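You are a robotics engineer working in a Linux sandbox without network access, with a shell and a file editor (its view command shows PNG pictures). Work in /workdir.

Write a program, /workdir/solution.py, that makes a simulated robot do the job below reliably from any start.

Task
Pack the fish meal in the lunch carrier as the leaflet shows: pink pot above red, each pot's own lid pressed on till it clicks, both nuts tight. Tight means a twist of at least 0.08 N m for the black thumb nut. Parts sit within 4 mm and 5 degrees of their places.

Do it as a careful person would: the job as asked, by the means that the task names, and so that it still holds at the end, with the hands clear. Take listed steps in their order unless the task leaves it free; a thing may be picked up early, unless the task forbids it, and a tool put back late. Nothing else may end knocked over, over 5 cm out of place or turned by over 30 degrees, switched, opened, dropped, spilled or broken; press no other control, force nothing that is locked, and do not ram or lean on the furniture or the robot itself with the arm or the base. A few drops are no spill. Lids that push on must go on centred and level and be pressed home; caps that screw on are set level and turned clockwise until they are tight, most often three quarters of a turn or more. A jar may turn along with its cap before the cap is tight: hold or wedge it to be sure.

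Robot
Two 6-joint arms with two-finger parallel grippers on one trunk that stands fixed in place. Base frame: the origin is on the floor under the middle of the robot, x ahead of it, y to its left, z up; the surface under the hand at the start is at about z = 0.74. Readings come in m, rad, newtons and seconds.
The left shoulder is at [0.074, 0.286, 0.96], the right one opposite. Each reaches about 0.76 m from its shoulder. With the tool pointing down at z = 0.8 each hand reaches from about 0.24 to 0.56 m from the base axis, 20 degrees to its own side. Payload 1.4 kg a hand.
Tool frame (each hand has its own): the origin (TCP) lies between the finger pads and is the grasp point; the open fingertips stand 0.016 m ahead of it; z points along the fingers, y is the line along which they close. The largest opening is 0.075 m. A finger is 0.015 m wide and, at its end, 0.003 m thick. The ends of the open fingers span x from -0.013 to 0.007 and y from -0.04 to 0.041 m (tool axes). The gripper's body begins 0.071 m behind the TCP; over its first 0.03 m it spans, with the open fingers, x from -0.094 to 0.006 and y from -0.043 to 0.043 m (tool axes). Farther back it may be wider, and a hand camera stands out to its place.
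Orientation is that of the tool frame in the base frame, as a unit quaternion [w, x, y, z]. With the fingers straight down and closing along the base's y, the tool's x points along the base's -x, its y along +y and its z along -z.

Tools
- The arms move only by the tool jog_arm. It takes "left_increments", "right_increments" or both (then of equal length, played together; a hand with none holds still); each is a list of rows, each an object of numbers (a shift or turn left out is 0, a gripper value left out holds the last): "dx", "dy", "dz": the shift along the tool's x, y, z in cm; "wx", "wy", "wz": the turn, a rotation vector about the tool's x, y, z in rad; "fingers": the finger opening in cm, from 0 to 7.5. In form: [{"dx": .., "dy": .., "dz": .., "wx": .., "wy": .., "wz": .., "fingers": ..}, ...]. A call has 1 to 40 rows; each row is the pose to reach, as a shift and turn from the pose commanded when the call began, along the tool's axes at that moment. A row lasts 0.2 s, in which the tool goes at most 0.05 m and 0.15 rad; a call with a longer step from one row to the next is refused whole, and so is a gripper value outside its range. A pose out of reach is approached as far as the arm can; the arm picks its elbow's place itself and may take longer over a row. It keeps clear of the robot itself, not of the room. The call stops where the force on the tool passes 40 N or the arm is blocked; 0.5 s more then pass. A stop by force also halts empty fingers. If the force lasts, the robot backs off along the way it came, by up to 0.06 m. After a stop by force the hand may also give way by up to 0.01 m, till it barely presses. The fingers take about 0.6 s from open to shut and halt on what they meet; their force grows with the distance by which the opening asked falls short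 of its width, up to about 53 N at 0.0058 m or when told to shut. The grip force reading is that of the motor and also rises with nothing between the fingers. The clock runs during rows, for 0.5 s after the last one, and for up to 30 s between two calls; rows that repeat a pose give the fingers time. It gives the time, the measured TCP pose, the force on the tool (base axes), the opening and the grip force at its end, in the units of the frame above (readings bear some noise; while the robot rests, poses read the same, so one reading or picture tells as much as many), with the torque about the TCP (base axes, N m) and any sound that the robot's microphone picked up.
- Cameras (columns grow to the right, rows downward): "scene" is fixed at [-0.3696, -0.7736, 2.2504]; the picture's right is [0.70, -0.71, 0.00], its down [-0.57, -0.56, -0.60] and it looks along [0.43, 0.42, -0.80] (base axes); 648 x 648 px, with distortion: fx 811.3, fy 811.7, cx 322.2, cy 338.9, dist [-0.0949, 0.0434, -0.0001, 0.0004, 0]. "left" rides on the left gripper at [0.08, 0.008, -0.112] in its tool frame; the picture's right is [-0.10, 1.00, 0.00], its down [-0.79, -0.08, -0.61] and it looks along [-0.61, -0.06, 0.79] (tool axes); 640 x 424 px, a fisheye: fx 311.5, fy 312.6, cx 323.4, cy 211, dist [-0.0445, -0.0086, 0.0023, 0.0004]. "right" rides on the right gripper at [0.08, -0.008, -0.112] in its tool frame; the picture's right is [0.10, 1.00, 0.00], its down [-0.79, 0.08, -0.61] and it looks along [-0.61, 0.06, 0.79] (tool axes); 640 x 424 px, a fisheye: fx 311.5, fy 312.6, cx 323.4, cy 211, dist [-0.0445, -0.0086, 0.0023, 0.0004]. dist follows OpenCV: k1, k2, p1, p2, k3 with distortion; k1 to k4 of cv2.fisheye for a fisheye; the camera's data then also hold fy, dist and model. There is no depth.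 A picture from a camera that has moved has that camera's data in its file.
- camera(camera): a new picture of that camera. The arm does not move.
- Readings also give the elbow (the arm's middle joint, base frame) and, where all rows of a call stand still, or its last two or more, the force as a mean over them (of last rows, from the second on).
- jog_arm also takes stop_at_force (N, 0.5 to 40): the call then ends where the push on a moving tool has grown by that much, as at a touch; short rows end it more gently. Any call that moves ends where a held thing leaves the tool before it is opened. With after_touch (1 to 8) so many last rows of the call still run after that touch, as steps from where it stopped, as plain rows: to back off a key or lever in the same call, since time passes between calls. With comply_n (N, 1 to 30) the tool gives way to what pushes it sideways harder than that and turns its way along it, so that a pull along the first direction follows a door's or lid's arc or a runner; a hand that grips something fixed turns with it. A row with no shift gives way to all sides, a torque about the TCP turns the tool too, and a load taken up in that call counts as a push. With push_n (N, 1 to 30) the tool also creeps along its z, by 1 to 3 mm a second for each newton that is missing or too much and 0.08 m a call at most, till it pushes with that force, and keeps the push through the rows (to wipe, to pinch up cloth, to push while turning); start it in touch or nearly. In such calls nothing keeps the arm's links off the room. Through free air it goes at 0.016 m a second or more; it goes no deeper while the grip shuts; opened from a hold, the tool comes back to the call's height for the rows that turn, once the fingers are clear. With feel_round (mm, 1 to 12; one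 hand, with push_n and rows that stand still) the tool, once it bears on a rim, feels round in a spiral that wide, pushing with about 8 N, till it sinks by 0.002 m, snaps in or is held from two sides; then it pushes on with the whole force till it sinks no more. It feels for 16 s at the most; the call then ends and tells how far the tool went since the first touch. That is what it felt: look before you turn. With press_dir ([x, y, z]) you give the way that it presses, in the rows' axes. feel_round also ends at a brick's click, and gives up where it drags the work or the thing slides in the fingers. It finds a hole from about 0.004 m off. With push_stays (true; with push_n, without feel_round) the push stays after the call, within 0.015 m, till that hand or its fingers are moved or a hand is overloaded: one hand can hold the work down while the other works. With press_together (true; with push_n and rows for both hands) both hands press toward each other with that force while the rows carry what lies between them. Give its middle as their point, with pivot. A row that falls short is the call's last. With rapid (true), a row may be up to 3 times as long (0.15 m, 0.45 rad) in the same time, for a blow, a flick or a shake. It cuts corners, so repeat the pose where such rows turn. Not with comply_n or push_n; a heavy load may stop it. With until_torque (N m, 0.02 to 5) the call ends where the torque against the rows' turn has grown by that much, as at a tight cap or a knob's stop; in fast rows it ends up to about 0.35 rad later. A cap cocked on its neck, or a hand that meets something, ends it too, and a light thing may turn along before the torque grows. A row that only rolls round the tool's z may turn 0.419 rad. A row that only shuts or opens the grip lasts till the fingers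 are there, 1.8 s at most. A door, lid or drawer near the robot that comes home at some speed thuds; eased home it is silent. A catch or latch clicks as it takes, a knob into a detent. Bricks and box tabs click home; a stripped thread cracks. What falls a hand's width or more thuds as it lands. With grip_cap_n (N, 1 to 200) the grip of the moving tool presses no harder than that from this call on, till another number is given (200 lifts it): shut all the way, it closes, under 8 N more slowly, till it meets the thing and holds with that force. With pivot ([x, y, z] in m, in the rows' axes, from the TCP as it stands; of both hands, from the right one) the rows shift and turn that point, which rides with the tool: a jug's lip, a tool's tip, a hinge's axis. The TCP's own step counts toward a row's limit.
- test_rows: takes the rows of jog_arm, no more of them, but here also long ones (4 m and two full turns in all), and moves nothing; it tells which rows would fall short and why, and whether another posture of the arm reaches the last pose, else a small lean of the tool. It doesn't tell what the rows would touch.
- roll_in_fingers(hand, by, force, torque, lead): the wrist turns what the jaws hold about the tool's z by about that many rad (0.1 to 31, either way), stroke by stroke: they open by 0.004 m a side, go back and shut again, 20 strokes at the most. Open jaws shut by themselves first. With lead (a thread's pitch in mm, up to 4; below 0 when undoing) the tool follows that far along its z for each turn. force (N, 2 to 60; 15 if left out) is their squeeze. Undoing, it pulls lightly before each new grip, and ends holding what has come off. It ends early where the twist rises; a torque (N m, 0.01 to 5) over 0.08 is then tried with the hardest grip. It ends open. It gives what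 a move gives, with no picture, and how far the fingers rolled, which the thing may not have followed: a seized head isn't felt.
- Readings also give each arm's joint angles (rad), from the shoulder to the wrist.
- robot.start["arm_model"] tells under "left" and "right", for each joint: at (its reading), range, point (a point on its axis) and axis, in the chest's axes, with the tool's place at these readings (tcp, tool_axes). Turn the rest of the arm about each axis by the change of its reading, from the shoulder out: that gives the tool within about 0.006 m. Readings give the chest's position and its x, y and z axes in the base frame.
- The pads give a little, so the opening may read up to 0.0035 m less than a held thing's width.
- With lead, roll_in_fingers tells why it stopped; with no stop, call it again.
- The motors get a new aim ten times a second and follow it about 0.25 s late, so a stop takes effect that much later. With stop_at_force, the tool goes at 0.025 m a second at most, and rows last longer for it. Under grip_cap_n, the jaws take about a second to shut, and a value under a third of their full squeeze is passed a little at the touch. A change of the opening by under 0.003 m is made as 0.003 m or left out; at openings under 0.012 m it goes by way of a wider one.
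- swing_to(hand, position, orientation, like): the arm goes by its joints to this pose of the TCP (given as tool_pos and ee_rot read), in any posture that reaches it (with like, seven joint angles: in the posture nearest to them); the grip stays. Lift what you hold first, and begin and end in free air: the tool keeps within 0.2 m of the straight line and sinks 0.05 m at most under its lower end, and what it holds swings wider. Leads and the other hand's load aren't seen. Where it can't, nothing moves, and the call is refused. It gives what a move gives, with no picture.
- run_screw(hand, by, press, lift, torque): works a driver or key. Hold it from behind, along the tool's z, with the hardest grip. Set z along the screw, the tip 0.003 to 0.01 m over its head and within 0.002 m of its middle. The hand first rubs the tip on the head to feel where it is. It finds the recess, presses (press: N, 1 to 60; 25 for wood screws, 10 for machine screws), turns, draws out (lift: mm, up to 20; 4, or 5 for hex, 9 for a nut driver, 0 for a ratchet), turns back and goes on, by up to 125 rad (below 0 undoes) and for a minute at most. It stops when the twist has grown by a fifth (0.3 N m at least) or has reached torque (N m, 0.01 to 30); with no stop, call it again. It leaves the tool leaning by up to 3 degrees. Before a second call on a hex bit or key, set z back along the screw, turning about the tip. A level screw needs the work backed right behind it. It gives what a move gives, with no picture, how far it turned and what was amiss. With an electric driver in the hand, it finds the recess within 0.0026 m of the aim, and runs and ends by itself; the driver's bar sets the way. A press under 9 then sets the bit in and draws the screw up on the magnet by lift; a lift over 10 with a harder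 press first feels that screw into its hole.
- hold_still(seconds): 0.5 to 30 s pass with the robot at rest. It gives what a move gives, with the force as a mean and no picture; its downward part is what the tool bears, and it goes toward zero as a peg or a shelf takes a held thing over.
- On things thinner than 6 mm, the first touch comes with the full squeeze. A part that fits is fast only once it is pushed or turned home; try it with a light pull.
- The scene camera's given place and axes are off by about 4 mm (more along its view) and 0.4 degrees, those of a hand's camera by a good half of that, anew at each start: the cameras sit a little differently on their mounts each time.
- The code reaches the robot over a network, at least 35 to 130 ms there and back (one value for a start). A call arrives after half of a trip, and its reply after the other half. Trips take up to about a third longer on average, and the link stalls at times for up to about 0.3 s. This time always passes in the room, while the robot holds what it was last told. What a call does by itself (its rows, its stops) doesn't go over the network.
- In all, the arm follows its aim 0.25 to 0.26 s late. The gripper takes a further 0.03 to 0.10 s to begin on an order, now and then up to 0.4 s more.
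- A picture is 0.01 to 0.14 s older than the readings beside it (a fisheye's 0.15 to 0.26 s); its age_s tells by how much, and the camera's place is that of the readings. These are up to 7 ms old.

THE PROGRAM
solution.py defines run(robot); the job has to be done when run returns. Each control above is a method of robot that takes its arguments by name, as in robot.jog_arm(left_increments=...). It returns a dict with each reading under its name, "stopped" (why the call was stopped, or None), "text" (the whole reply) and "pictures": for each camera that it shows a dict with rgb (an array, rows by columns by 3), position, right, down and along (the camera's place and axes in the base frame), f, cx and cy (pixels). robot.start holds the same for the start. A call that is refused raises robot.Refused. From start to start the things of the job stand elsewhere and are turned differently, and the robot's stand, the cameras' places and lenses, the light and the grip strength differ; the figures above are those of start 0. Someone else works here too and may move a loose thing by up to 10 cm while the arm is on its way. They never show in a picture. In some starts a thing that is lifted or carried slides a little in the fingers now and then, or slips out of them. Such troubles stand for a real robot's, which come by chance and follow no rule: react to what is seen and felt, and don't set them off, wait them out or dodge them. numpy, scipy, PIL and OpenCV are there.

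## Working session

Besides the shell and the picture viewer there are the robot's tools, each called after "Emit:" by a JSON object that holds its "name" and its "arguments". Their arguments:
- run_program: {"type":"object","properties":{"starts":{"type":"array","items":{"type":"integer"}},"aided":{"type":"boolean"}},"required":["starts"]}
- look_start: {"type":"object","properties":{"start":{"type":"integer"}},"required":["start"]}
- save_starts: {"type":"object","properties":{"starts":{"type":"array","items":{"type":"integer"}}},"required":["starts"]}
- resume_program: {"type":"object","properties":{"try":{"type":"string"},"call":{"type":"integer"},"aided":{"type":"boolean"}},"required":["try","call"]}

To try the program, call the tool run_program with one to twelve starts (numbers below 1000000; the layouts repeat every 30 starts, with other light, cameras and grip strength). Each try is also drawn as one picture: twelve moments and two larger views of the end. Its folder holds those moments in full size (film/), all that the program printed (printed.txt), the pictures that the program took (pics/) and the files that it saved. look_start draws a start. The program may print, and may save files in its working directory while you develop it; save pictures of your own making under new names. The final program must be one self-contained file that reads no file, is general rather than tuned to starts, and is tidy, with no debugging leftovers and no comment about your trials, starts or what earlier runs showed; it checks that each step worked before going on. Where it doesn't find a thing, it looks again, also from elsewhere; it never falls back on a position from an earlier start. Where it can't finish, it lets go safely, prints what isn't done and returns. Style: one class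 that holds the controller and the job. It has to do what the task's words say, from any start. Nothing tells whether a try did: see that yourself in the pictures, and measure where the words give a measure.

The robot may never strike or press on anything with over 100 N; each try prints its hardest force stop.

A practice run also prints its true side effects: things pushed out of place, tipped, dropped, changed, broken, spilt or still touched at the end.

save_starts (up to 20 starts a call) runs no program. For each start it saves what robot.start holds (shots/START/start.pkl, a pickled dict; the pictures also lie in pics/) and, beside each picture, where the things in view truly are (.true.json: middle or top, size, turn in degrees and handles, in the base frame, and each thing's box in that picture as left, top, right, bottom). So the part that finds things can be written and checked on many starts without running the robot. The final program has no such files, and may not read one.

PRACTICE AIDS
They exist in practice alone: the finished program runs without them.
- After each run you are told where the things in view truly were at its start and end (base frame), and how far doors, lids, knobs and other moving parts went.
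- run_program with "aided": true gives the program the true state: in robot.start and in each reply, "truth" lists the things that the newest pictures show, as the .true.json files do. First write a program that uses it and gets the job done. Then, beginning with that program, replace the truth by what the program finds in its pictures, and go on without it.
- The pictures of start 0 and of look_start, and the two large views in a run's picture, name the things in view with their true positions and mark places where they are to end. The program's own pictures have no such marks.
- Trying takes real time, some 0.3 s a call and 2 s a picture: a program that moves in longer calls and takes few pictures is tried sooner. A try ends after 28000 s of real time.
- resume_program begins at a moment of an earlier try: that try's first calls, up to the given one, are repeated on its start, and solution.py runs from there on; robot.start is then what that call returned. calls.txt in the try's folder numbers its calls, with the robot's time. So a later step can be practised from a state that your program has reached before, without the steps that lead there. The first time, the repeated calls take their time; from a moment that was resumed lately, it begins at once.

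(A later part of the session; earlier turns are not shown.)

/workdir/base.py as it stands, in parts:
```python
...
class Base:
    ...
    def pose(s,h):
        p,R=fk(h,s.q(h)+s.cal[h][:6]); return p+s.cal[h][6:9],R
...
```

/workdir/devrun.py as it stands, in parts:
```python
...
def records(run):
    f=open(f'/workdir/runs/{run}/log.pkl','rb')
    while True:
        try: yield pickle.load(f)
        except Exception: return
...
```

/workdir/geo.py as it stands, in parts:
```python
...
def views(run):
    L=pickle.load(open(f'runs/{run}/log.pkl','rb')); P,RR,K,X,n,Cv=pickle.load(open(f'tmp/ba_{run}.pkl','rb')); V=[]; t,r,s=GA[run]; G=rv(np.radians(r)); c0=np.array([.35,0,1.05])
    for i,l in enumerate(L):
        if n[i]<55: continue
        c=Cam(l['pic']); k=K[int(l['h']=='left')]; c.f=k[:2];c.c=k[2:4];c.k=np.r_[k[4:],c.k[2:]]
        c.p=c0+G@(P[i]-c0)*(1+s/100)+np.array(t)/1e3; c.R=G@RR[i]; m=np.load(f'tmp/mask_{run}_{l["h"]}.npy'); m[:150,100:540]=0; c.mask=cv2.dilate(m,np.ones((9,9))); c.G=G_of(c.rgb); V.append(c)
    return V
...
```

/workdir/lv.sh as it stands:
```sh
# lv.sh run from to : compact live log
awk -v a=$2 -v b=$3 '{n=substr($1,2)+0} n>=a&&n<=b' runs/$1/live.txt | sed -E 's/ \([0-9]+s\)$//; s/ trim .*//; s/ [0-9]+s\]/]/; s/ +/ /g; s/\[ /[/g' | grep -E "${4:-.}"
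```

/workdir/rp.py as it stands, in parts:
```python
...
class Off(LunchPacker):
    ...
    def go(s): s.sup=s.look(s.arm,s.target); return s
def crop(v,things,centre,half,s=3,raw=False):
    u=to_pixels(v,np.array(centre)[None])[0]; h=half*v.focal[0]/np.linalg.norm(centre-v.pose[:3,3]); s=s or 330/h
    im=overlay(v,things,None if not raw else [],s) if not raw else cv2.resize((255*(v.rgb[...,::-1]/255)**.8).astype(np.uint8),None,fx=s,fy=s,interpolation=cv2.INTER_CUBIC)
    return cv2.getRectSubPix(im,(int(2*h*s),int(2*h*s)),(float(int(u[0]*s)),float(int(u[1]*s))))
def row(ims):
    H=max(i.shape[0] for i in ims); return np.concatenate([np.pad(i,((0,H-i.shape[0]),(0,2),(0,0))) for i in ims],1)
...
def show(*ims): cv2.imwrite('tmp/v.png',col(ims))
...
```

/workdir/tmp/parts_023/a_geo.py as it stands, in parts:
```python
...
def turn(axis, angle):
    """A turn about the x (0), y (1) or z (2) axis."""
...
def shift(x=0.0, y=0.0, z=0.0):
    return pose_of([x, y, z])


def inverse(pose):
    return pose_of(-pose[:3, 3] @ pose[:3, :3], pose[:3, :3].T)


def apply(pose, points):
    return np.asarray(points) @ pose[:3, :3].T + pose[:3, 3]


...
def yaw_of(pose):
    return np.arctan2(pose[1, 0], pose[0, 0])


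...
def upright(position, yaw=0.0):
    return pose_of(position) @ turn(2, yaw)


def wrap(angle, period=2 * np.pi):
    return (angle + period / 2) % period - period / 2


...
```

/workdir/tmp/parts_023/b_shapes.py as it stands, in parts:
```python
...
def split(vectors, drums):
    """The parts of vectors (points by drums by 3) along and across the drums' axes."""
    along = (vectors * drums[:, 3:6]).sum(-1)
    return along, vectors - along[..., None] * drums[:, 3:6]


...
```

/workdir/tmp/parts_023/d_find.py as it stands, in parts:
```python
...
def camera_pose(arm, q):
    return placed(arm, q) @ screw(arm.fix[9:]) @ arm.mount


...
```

```bash
cd /workdir && cat > t49.py <<'E'
"""handle vs frame truth"""
from rp import *
import sys
run,a,b=sys.argv[1],int(sys.argv[2]),int(sys.argv[3]); first=True
for r in records(run):
    if r['kind']=='look' and a<=r['n']<=b:
        T=[t for sh in r['shots'] for t in sh[5]]
        h=[t for t in T if t['name']=='carrier handle']; f=[t for t in T if t['name']=='carrier frame']
        if first and h: print(h[0]); first=False
        if h and f:
            h,f=h[0],f[0]; st=pickle.loads(r['after']); H=[t for t in st['things'] if t.kind=='handle'][0]; F=st['stack'][0]
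            yk=[k for k in h if 'turn' in k or 'yaw' in k][0]
            ax=turn(2,f[yk]*DEG)[:3,:3]
            rod=F.pose@shift(z=.187); m=inverse(upright(rod[:3,3],yaw_of(rod)))@H.pose
            mm=apply(m,[0,0,.0215])
            if abs(wrap(yaw_of(F.pose)-f[yk]*DEG))>2: mm=mm*(-1,-1,1)
            print(r['n'],'true',(np.array(h['centre'])-f['centre'])@ax*1e3-(0,0,93.5+21.5),'yaw %.1f tilt %s'%(wrap((h[yk]-f[yk])*DEG,np.pi)/DEG,h['tilt']),'| mine',mm*1e3-(0,0,21.5),'yaw %.1f'%(wrap(yaw_of(m),np.pi)/DEG), 'frame',np.array(f['centre'])*1e3,f[yk])
E
python3 t49.py 023_start16 1040 1340 | cut -c1-330
```

```text
{'name': 'carrier handle', 'centre': [0.349, 0.001, 0.968], 'size': [0.166, 0.022, 0.043], 'yaw': -58.0, 'tilt': 1, 'foot_top_z': [0.945, 0.991]}
1042 true [-1.37  3.34 20.  ] yaw -2.0 tilt 1 | mine [-2.84  3.59 18.58] yaw -2.1 frame [351.   4. 833.] 124.0
1048 true [ 1.39  0.27 13.  ] yaw 0.0 tilt 1 | mine [ 0.23  2.13 12.65] yaw -1.4 frame [351.   4. 833.] 124.0
1059 true [ 0.27 -1.39  9.  ] yaw 2.0 tilt 1 | mine [ 1.04 -0.81  7.84] yaw 1.1 frame [351.   4. 833.] 124.0
1066 true [ 0.27 -1.39  6.  ] yaw 1.0 tilt 1 | mine [-1.26  0.05  3.03] yaw -0.1 frame [351.   4. 833.] 124.0
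1070 true [ 0.27 -1.39  7.  ] yaw 1.0 tilt 2 | mine [-0.79 -0.02  4.53] yaw 0.5 frame [351.   4. 833.] 124.0
1076 true [ 2.49 -1.68  6.  ] yaw 0.0 tilt 1 | mine [1.41 0.03 4.59] yaw -0.9 frame [351.   4. 833.] 124.0
1083 true [ 2.49 -1.68  6.  ] yaw 1.0 tilt 1 | mine [1.22 0.49 3.71] yaw 0.4 frame [351.   4. 833.] 124.0
1095 true [ 0.54 -2.78 -3.  ] yaw 1.0 tilt 3 | mine [ 0.79 -0.53 -4.41] yaw 0.3 frame [351.   4. 833.] 124.0
1101 true [-1.12 -1.66 12.  ] yaw 0.0 tilt 0 | mine [-1.02  0.13  9.76] yaw -1.8 frame [351.   4. 833.] 124.0
1106 true [-0.29 -2.22 13.  ] yaw 2.0 tilt 0 | mine [ 0.05 -0.72 11.09] yaw 0.6 frame [351.   4. 833.] 124.0
1112 true [-0.56 -0.83  8.  ] yaw 1.0 tilt 0 | mine [1.11 1.24 7.31] yaw -0.3 frame [351.   4. 833.] 124.0
1121 true [-0.29 -2.22  6.  ] yaw 1.0 tilt 0 | mine [-0.34 -0.8   4.97] yaw 0.4 frame [351.   4. 833.] 124.0
1125 true [-1.12 -1.66  5.  ] yaw 1.0 tilt 0 | mine [-1.75 -0.62  4.53] yaw 0.1 frame [351.   4. 833.] 124.0
1131 true [ 0.27 -1.39  5.  ] yaw 1.0 tilt 0 | mine [-0.08  0.05  3.66] yaw -0.0 frame [351.   4. 833.] 124.0
1142 true [-0.29 -2.22 -1.  ] yaw 0.0 tilt 2 | mine [ 0.57 -0.36 -2.18] yaw -1.5 frame [351.   4. 833.] 124.0
1147 true [ 0.83 -0.56 11.  ] yaw 2.0 tilt 1 | mine [0.66 0.9  9.05] yaw 0.8 frame [351.   4. 833.] 124.0
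1154 true [-1.12 -1.66 15.  ] yaw 1.0 tilt 0 | mine [-2.33 -0.04 12.16] yaw -0.0 frame [351.   4. 833.] 124.0
1158 true [-1.12 -1.66 11.  ] yaw 0.0 tilt 0 | mine [-1.14  0.14  9.24] yaw -0.4 frame [351.   4. 833.] 124.0
1164 true [-1.12 -1.66  8.  ] yaw 1.0 tilt 1 | mine [-0.97 -0.74  6.47] yaw 0.4 frame [351.   4. 833.] 124.0
1170 true [-2.51 -1.93  5.  ] yaw 0.0 tilt 0 | mine [-3.49 -0.12  2.86] yaw -0.5 frame [351.   4. 833.] 124.0
1181 true [-1.12 -1.66  6.  ] yaw 1.0 tilt 1 | mine [-1.08 -0.03  3.67] yaw -0.3 frame [351.   4. 833.] 124.0
1192 true [-0.85 -3.05 -1.  ] yaw 1.0 tilt 1 | mine [-0.6  -0.34 -0.18] yaw -0.0 frame [351.   4. 833.] 124.0
1197 true [-1.12 -1.66  8.  ] yaw 1.0 tilt 0 | mine [-1.89  0.03  5.15] yaw 0.0 frame [351.   4. 833.] 124.0
1203 true [ 1.1  -1.95 14.  ] yaw 1.0 tilt 0 | mine [ 0.64 -0.52 10.43] yaw 0.4 frame [351.   4. 833.] 124.0
1208 true [ 2.49 -1.68 10.  ] yaw 1.0 tilt 1 | mine [3.3  0.22 8.62] yaw -0.4 frame [351.   4. 833.] 124.0
1215 true [ 1.66 -1.12  7.  ] yaw 1.0 tilt 0 | mine [2.06 0.08 4.92] yaw 0.4 frame [351.   4. 833.] 124.0
1227 true [-0.29 -2.22 -3.  ] yaw 0.0 tilt 3 | mine [ 0.19 -0.89 -3.8 ] yaw 0.1 frame [351.   4. 833.] 124.0
1232 true [0.56 0.83 9.  ] yaw 0.0 tilt 1 | mine [0.82 2.08 7.36] yaw -0.7 frame [351.   4. 833.] 124.0
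1240 true [-2.78 -0.54 15.  ] yaw 1.0 tilt 0 | mine [-2.16 -0.06 13.31] yaw 0.2 frame [351.   4. 833.] 124.0
1246 true [-4.16 -0.81  9.  ] yaw 0.0 tilt 0 | mine [-4.32  1.33  6.24] yaw -0.5 frame [351.   4. 833.] 124.0
1258 true [-4.16 -0.81  5.  ] yaw 1.0 tilt 0 | mine [-4.76  0.55  2.62] yaw -0.5 frame [351.   4. 833.] 124.0
1265 true [-2.51 -1.93  6.  ] yaw 1.0 tilt 0 | mine [-3.99 -0.5   4.06] yaw 0.3 frame [351.   4. 833.] 124.0
1270 true [-0.56 -0.83  5.  ] yaw 1.0 tilt 1 | mine [-1.64  0.64  2.57] yaw 0.4 frame [351.   4. 833.] 124.0
1278 true [-0.56 -0.83  6.  ] yaw 1.0 tilt 1 | mine [0.24 0.42 4.04] yaw 0.3 frame [351.   4. 833.] 124.0
1289 true [-3.63 -3.59  1.  ] yaw 1.0 tilt 1 | mine [-3.44 -1.74 -1.86] yaw 0.5 frame [351.   4. 833.] 124.0
1294 true [-3.34 -1.37 11.  ] yaw 0.0 tilt 1 | mine [-3.27  0.13  8.62] yaw -0.9 frame [351.   4. 833.] 124.0
1301 true [ 3.88 -1.41 13.  ] yaw 1.0 tilt 0 | mine [ 3.07 -0.04 10.68] yaw 0.1 frame [351.   4. 833.] 124.0
1305 true [ 3.05 -0.85 11.  ] yaw 1.0 tilt 0 | mine [ 2.59 -0.23 11.13] yaw -0.0 frame [351.   4. 833.] 124.0
1310 true [ 3.88 -1.41  5.  ] yaw 1.0 tilt 0 | mine [3.67 0.48 2.24] yaw 0.1 frame [351.   4. 833.] 124.0
1314 true [ 3.88 -1.41  5.  ] yaw 1.0 tilt 0 | mine [ 3.63 -0.41  4.23] yaw 0.3 frame [351.   4. 833.] 124.0
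1325 true [ 3.32 -2.24 -0.  ] yaw 1.0 tilt 1 | mine [ 2.03 -1.21  1.23] yaw -0.1 frame [351.   4. 833.] 124.0
1330 true [ 1.39  0.27 13.  ] yaw 1.0 tilt 0 | mine [ 2.72  0.94 11.08] yaw 0.2 frame [351.   4. 833.] 124.0
1333 true [-150.11  194.13 -163.  ] yaw -33.0 tilt 1 | mine [-147.27  196.95 -165.51] yaw -33.6 frame [351.   4. 833.] 124.0
```

```bash
cd /workdir && cat t29.py; sh lv.sh 023_start16 1040 1100 | cut -c1-200 | grep -v look
```

```text
from rp import *
import sys
R=[]
half=float(sys.argv[1])
for a in sys.argv[2:]:
    run,k=a.split(':'); run=run.replace('s','_start'); o=Off(run,int(k)).go(); c=(o.arm.held or o.target); T=o.stack+[t for t in (o.arm.held,o.target) if t and t not in o.stack]; m=apply(c.pose,[0,0,c.shape.height/2])
    R.append(row([cv2.resize(crop(v,T,m,half,0,raw),(420,420),interpolation=cv2.INTER_AREA) for v in o.views for raw in(True,False)])); print(a,'%.2f'%o.sup,'tilt %.1f'%(tilt_of(c.pose)/DEG))
show(*R)
[1044] home 2 calls [-0.3 -0.8 0.4] [-0.3 -0. -0.2]
[1045] steer 1 calls True [-0.7 -1. 1. ] [-0.5 0.1 -0.2] F [1.3 0.6 -2.6]
[1046] home 1 calls [0.5 -0.7 0.5] [-0.3 -0. 0.1]
[1050] home 2 calls [-0. -0.4 -1.3] [-0.4 0.3 0.1]
[1051] steer 1 calls True [0. -1.1 -2.9] [-0.5 0.4 0.1] F [0.8 0.4 -0.1]
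[1057] home 6 calls [-0.5 0.7 1.9] [0.2 -0.1 0.1]
[1060] home 1 calls [-0. -0.1 -0.5] [0.2 0.1 0.1]
[1061] steer 1 calls True [0.2 0.2 1.5] [0.2 0.1 0.1] F [-0.5 0.6 -1. ]
[1064] home 3 calls [-0.2 -0.1 -0.5] [0.2 0.1 0.1]
[1067] steer 1 calls True [-0.3 -0.4 -0.6] [0.1 0.1 -0.1] F [1. 0.1 -2.5]
[1068] home 1 calls [0. -0.3 -0.2] [-0.2 -0.3 0.1]
[1071] steer 1 calls True [0.5 -1.1 0.2] [0. -0.4 0. ] F [-1.4 -1.1 -1.4]
[1074] home 3 calls [0.2 0.5 -0. ] [0.2 0.1 -0.3]
[1077] home 1 calls [0.1 0.3 -0. ] [0.1 0.1 -0.6]
[1078] steer 1 calls True [-0.6 0.7 0.6] [0.1 0.1 -0.5] F [-0.4 0.1 -1. ]
[1081] home 3 calls [-0.2 0.2 0.6] [-0. -0. -0.1]
[1089] steer 6 calls True [-0. -0.1 3. ] [-0. -0.2 -0. ] F [0.5 1.4 0.7]
[1093] steer 4 calls False [1.1 0.1 22.9] [0.2 -0.5 -0.1] F [-0.3 1.5 2.6]
[1099] steer 4 calls True [-0.6 -0.2 -2.9] [-0.1 0.4 -0.3] F [-1.1 -3.4 -3. ]
```

```bash
cd /workdir && cat rp.py && python3 t29.py 0.1 023s16:283 023s16:297
```

```text
"""offline replay of logged looks"""
import glob,devrun
from dv import *
from devrun import records
import functools
@functools.lru_cache(8)
def looks(run): return {r['shots'][0][1]:r for r in records(run) if r['kind']=='look'}
@functools.lru_cache(8)
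def files(run): return [f for f in sorted(glob.glob(f'runs/{run}/pics/*.png'),key=lambda f:int(f.split('/')[-1].split('_')[0])) ][-sum(r['kind']=='call' and r['control']=='camera' for r in records(run)):]
class Off(LunchPacker):
    def __init__(s,run,k,after=False):
        s.r=r=looks(run)[k]; s.__dict__.update(pickle.loads(r['after' if after else 'state'])); s.run=run; s.views=[]
        for t in s.things: t.shape=SHAPES[t.kind]
        s.arm=s.arms[r['hand']]; s.target=None if r['target'] is None else s.things[r['target']]; s.T=[t for sh in r['shots'] for t in sh[5]]
    def shoot(s,arm):
        h,n,pic,q,hands,T=[x for x in s.r['shots'] if x[0]==arm.hand][0]
        return {**pic,'rgb':cv2.imread(files(s.run)[n-1])[...,::-1].copy()},q,hands
    def view(s,arm,shot=None):
        v=super().view(arm,shot); s.views.append(v); return v
    def go(s): s.sup=s.look(s.arm,s.target); return s
def crop(v,things,centre,half,s=3,raw=False):
    u=to_pixels(v,np.array(centre)[None])[0]; h=half*v.focal[0]/np.linalg.norm(centre-v.pose[:3,3]); s=s or 330/h
    im=overlay(v,things,None if not raw else [],s) if not raw else cv2.resize((255*(v.rgb[...,::-1]/255)**.8).astype(np.uint8),None,fx=s,fy=s,interpolation=cv2.INTER_CUBIC)
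    return cv2.getRectSubPix(im,(int(2*h*s),int(2*h*s)),(float(int(u[0]*s)),float(int(u[1]*s))))
def row(ims):
    H=max(i.shape[0] for i in ims); return np.concatenate([np.pad(i,((0,H-i.shape[0]),(0,2),(0,0))) for i in ims],1)
def col(ims):
    W=max(i.shape[1] for i in ims); return np.concatenate([np.pad(i,((0,2),(0,W-i.shape[1]),(0,0))) for i in ims],0)
def show(*ims): cv2.imwrite('tmp/v.png',col(ims))
def plane(v,pose,z,xr,yr,s=5000,grid=.01,gam=.8,thing=None):
    X,Y=np.meshgrid(np.arange(*xr,1/s),np.arange(*yr,1/s)); uv=to_pixels(v,apply(pose,np.dstack([X,Y,0*X+z])))
    im=sample(v.rgb[...,::-1].copy(),uv,cv2.INTER_CUBIC); im=(255*(im/255)**gam).astype(np.uint8)
    for x in np.arange(np.ceil(xr[0]/grid),xr[1]/grid)*grid:
        u=int(round((x-xr[0])*s)); im[::8,u:u+1]=(0,255,255); cv2.putText(im,'%d'%round(x*1e3),(u+1,im.shape[0]-3),0,0.35,(0,255,255))
    for y in np.arange(np.ceil(yr[0]/grid),yr[1]/grid)*grid:
        u=int(round((y-yr[0])*s)); im[u:u+1,::8]=(0,255,255); cv2.putText(im,'%d'%round(y*1e3),(1,u-2),0,0.35,(0,255,255))
    return im
023s16:283 0.31 tilt 0.2
023s16:297 0.30 tilt 0.2
```

View /workdir/tmp/v.png

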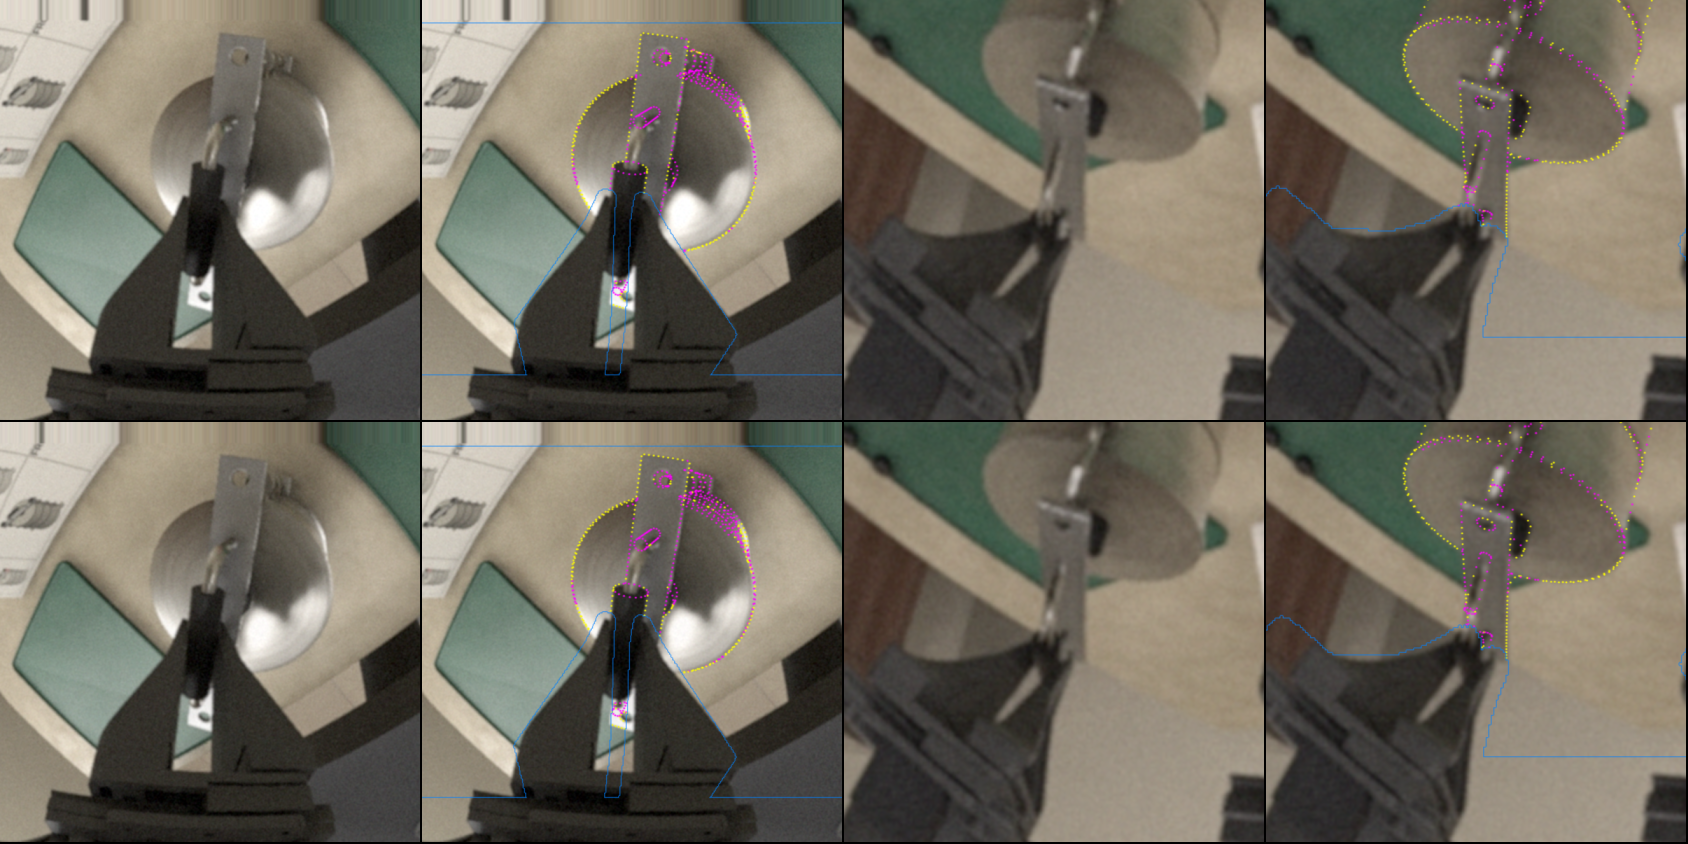

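```bash
cd /workdir && cat > t50.py <<'E'
from rp import *
import sys
R=[]
for a in sys.argv[1:]:
    run,k=a.split(':'); run=run.replace('s','_start'); o=Off(run,int(k)).go(); h=o.arm.held; T=[h]
    v=o.views[0]; print(a,'eye in handle axes',apply(inverse(h.pose),v.pose[:3,3])*1e3, [apply(inverse(h.pose),w.pose[:3,3])*1e3 for w in o.views[1:]])
    ims=[]
    for w in o.views:
      for x in (-.062,.062):
        ims+= [cv2.resize(crop(w,T,apply(h.pose,[x,0,.004]),.028,0,raw),(330,330),interpolation=cv2.INTER_AREA) for raw in (True,False)]
    R.append(row(ims[:4])); R.append(row(ims[4:])) if ims[4:] else None
show(*R)
E
python3 t50.py 023s16:283 023s16:256
```

```text
023s16:283 eye in handle axes [-75.54  31.51 156.32] [array([342.63, -43.31, 148.28])]
023s16:256 eye in handle axes [-68.53  31.94 160.63] []
```

View /workdir/tmp/v.png

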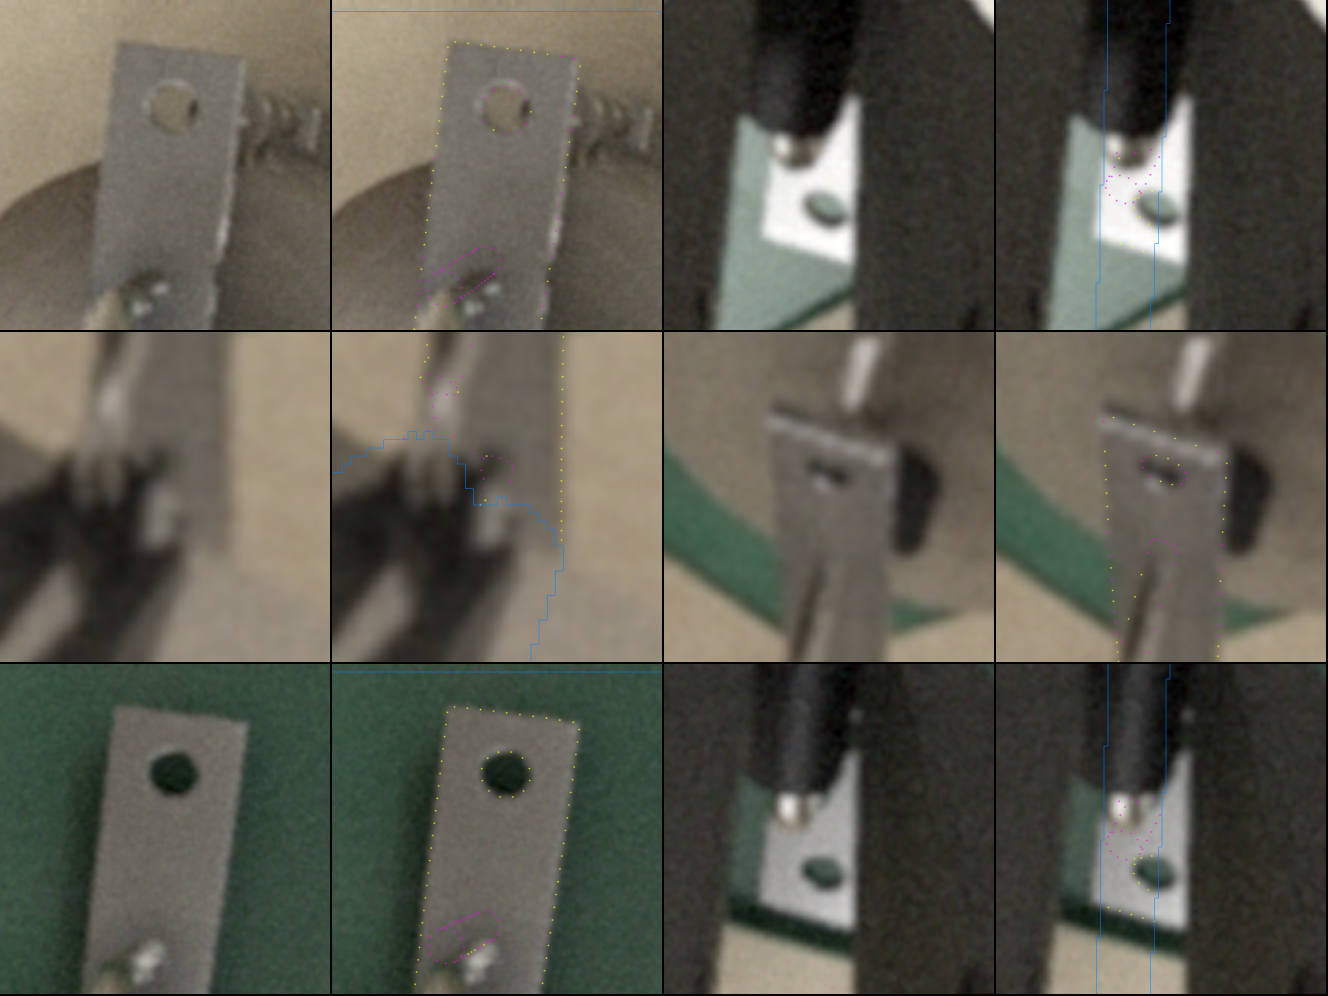

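```bash
cd /workdir && cat > t51.py <<'E'
"""handle vs frame errors over runs"""
from rp import *
import sys
for run in sorted(glob.glob('runs/02[123]_*')):
    run=run[5:]; E=[]; eye=None
    for r in records(run):
        if r['kind']=='look' and len(r['shots'])==2:
            T=[t for sh in r['shots'] for t in sh[5]]
            h=[t for t in T if t['name']=='carrier handle']; f=[t for t in T if t['name']=='carrier frame']
            if not(h and f) or abs(h[0]['centre'][2]-.953)>.012: continue
            h,f=h[0],f[0]; st=pickle.loads(r['after']); arm=st['arms']['right']; H=arm.held
            if not H or H.kind!='handle': continue
            F=st['stack'][0]; fy=wrap(f['yaw']*DEG,np.pi); ax=turn(2,fy)[:3,:3]
            rod=F.pose@shift(z=.187); rod=upright(rod[:3,3],wrap(yaw_of(rod),np.pi)); m=inverse(rod)@H.pose; mm=apply(m,[0,0,.0215])
            tr=(np.array(h['centre'])-f['centre'])@ax*1e3-(0,0,93.5); ty=wrap((h['yaw']-f['yaw'])*DEG,np.pi)/DEG
            E.append(np.r_[mm*1e3-tr,wrap(yaw_of(m),np.pi)/DEG-ty]); eye=[apply(inverse(rod),camera_pose(a,a.q)[:3,3])*1e3 for a in st['arms'].values()]
    if E: print(run,len(E),'err x y z yaw',np.mean(E,0),'eyes',np.round(eye[1]),np.round(eye[0]),'yaw %.0f'%(fy/DEG))
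E
python3 t51.py
```

```text
021_start0 13 err x y z yaw [-1.41 -1.04 -0.26 -0.29] eyes [ 68. -28. 161.] [-328.   96.  145.] yaw -47
021_start1 3 err x y z yaw [-1.57  0.74 -0.61 -0.62] eyes [ 72. -35. 161.] [-336.   90.  147.] yaw -48
021_start12 3 err x y z yaw [ 0.03  0.05 -0.8  -0.63] eyes [ 69. -31. 159.] [-327.  101.  144.] yaw -46
021_start3 6 err x y z yaw [ 0.47 -1.26 -0.81 -1.23] eyes [-68. -47. 153.] [-320.  100.  145.] yaw -46
022_start10 5 err x y z yaw [-0.6   0.88 -0.59 -0.51] eyes [ 77. -36. 162.] [-323.   98.  145.] yaw -47
022_start11 14 err x y z yaw [-0.   -0.56 -1.44 -1.33] eyes [-64. -49. 158.] [-332.   84.  148.] yaw -49
022_start39 6 err x y z yaw [ 0.99  0.23 -1.39 -0.08] eyes [ 70. -33. 163.] [-327.   98.  144.] yaw -46
022_start4 16 err x y z yaw [-0.39 -1.4  -1.33 -0.81] eyes [ 74. -36. 158.] [-330.   96.  149.] yaw -47
022_start5 3 err x y z yaw [-0.67  0.1  -0.63  0.47] eyes [ 51. -30. 166.] [-328.   92.  147.] yaw -46
022_start6 4 err x y z yaw [ 0.5   0.71 -0.84  0.24] eyes [-64. -42. 154.] [-322.  102.  141.] yaw -45
022_start7 12 err x y z yaw [ 1.19 -1.03 -0.51  0.2 ] eyes [ 76. -36. 159.] [-324.  107.  145.] yaw -45
022_start8 6 err x y z yaw [ 0.69  0.45 -0.92  0.46] eyes [ 72. -34. 168.] [-325.   98.  145.] yaw -46
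023_start14 3 err x y z yaw [ 0.79 -0.68 -0.69  0.39] eyes [-71. -50. 161.] [-326.   84.  146.] yaw -48
023_start15 6 err x y z yaw [ 0.07  0.04 -1.   -0.12] eyes [ 69. -37. 157.] [-328.   93.  143.] yaw -47
023_start16 120 err x y z yaw [ 0.57 -1.38 -2.24 -0.82] eyes [ 92. -20. 147.] [-343.   41.  147.] yaw -56
023_start17 3 err x y z yaw [ 0.05 -0.48 -0.82 -0.05] eyes [ 67. -33. 158.] [-325.  104.  145.] yaw -45
023_start18 6 err x y z yaw [ 0.11 -0.38 -0.52  0.03] eyes [ 71. -30. 163.] [-324.   94.  143.] yaw -46
023_start19 6 err x y z yaw [ 0.16 -0.61 -1.42  0.3 ] eyes [ 68. -31. 159.] [-327.   96.  143.] yaw -47
023_start31 6 err x y z yaw [-0.4  -0.36 -0.67 -0.78] eyes [ 69. -31. 166.] [-324.  100.  143.] yaw -47
023_start35 4 err x y z yaw [ 1.51 -0.18 -0.28 -0.26] eyes [-67. -28. 161.] [-323.   91.  147.] yaw -47
023_start62 6 err x y z yaw [-0.64  0.28 -1.27 -0.23] eyes [ 69. -31. 162.] [-333.   98.  148.] yaw -46
023_start69 7 err x y z yaw [ 1.1  -0.06 -0.94  0.24] eyes [ 75. -32. 160.] [-326.  102.  142.] yaw -45
```

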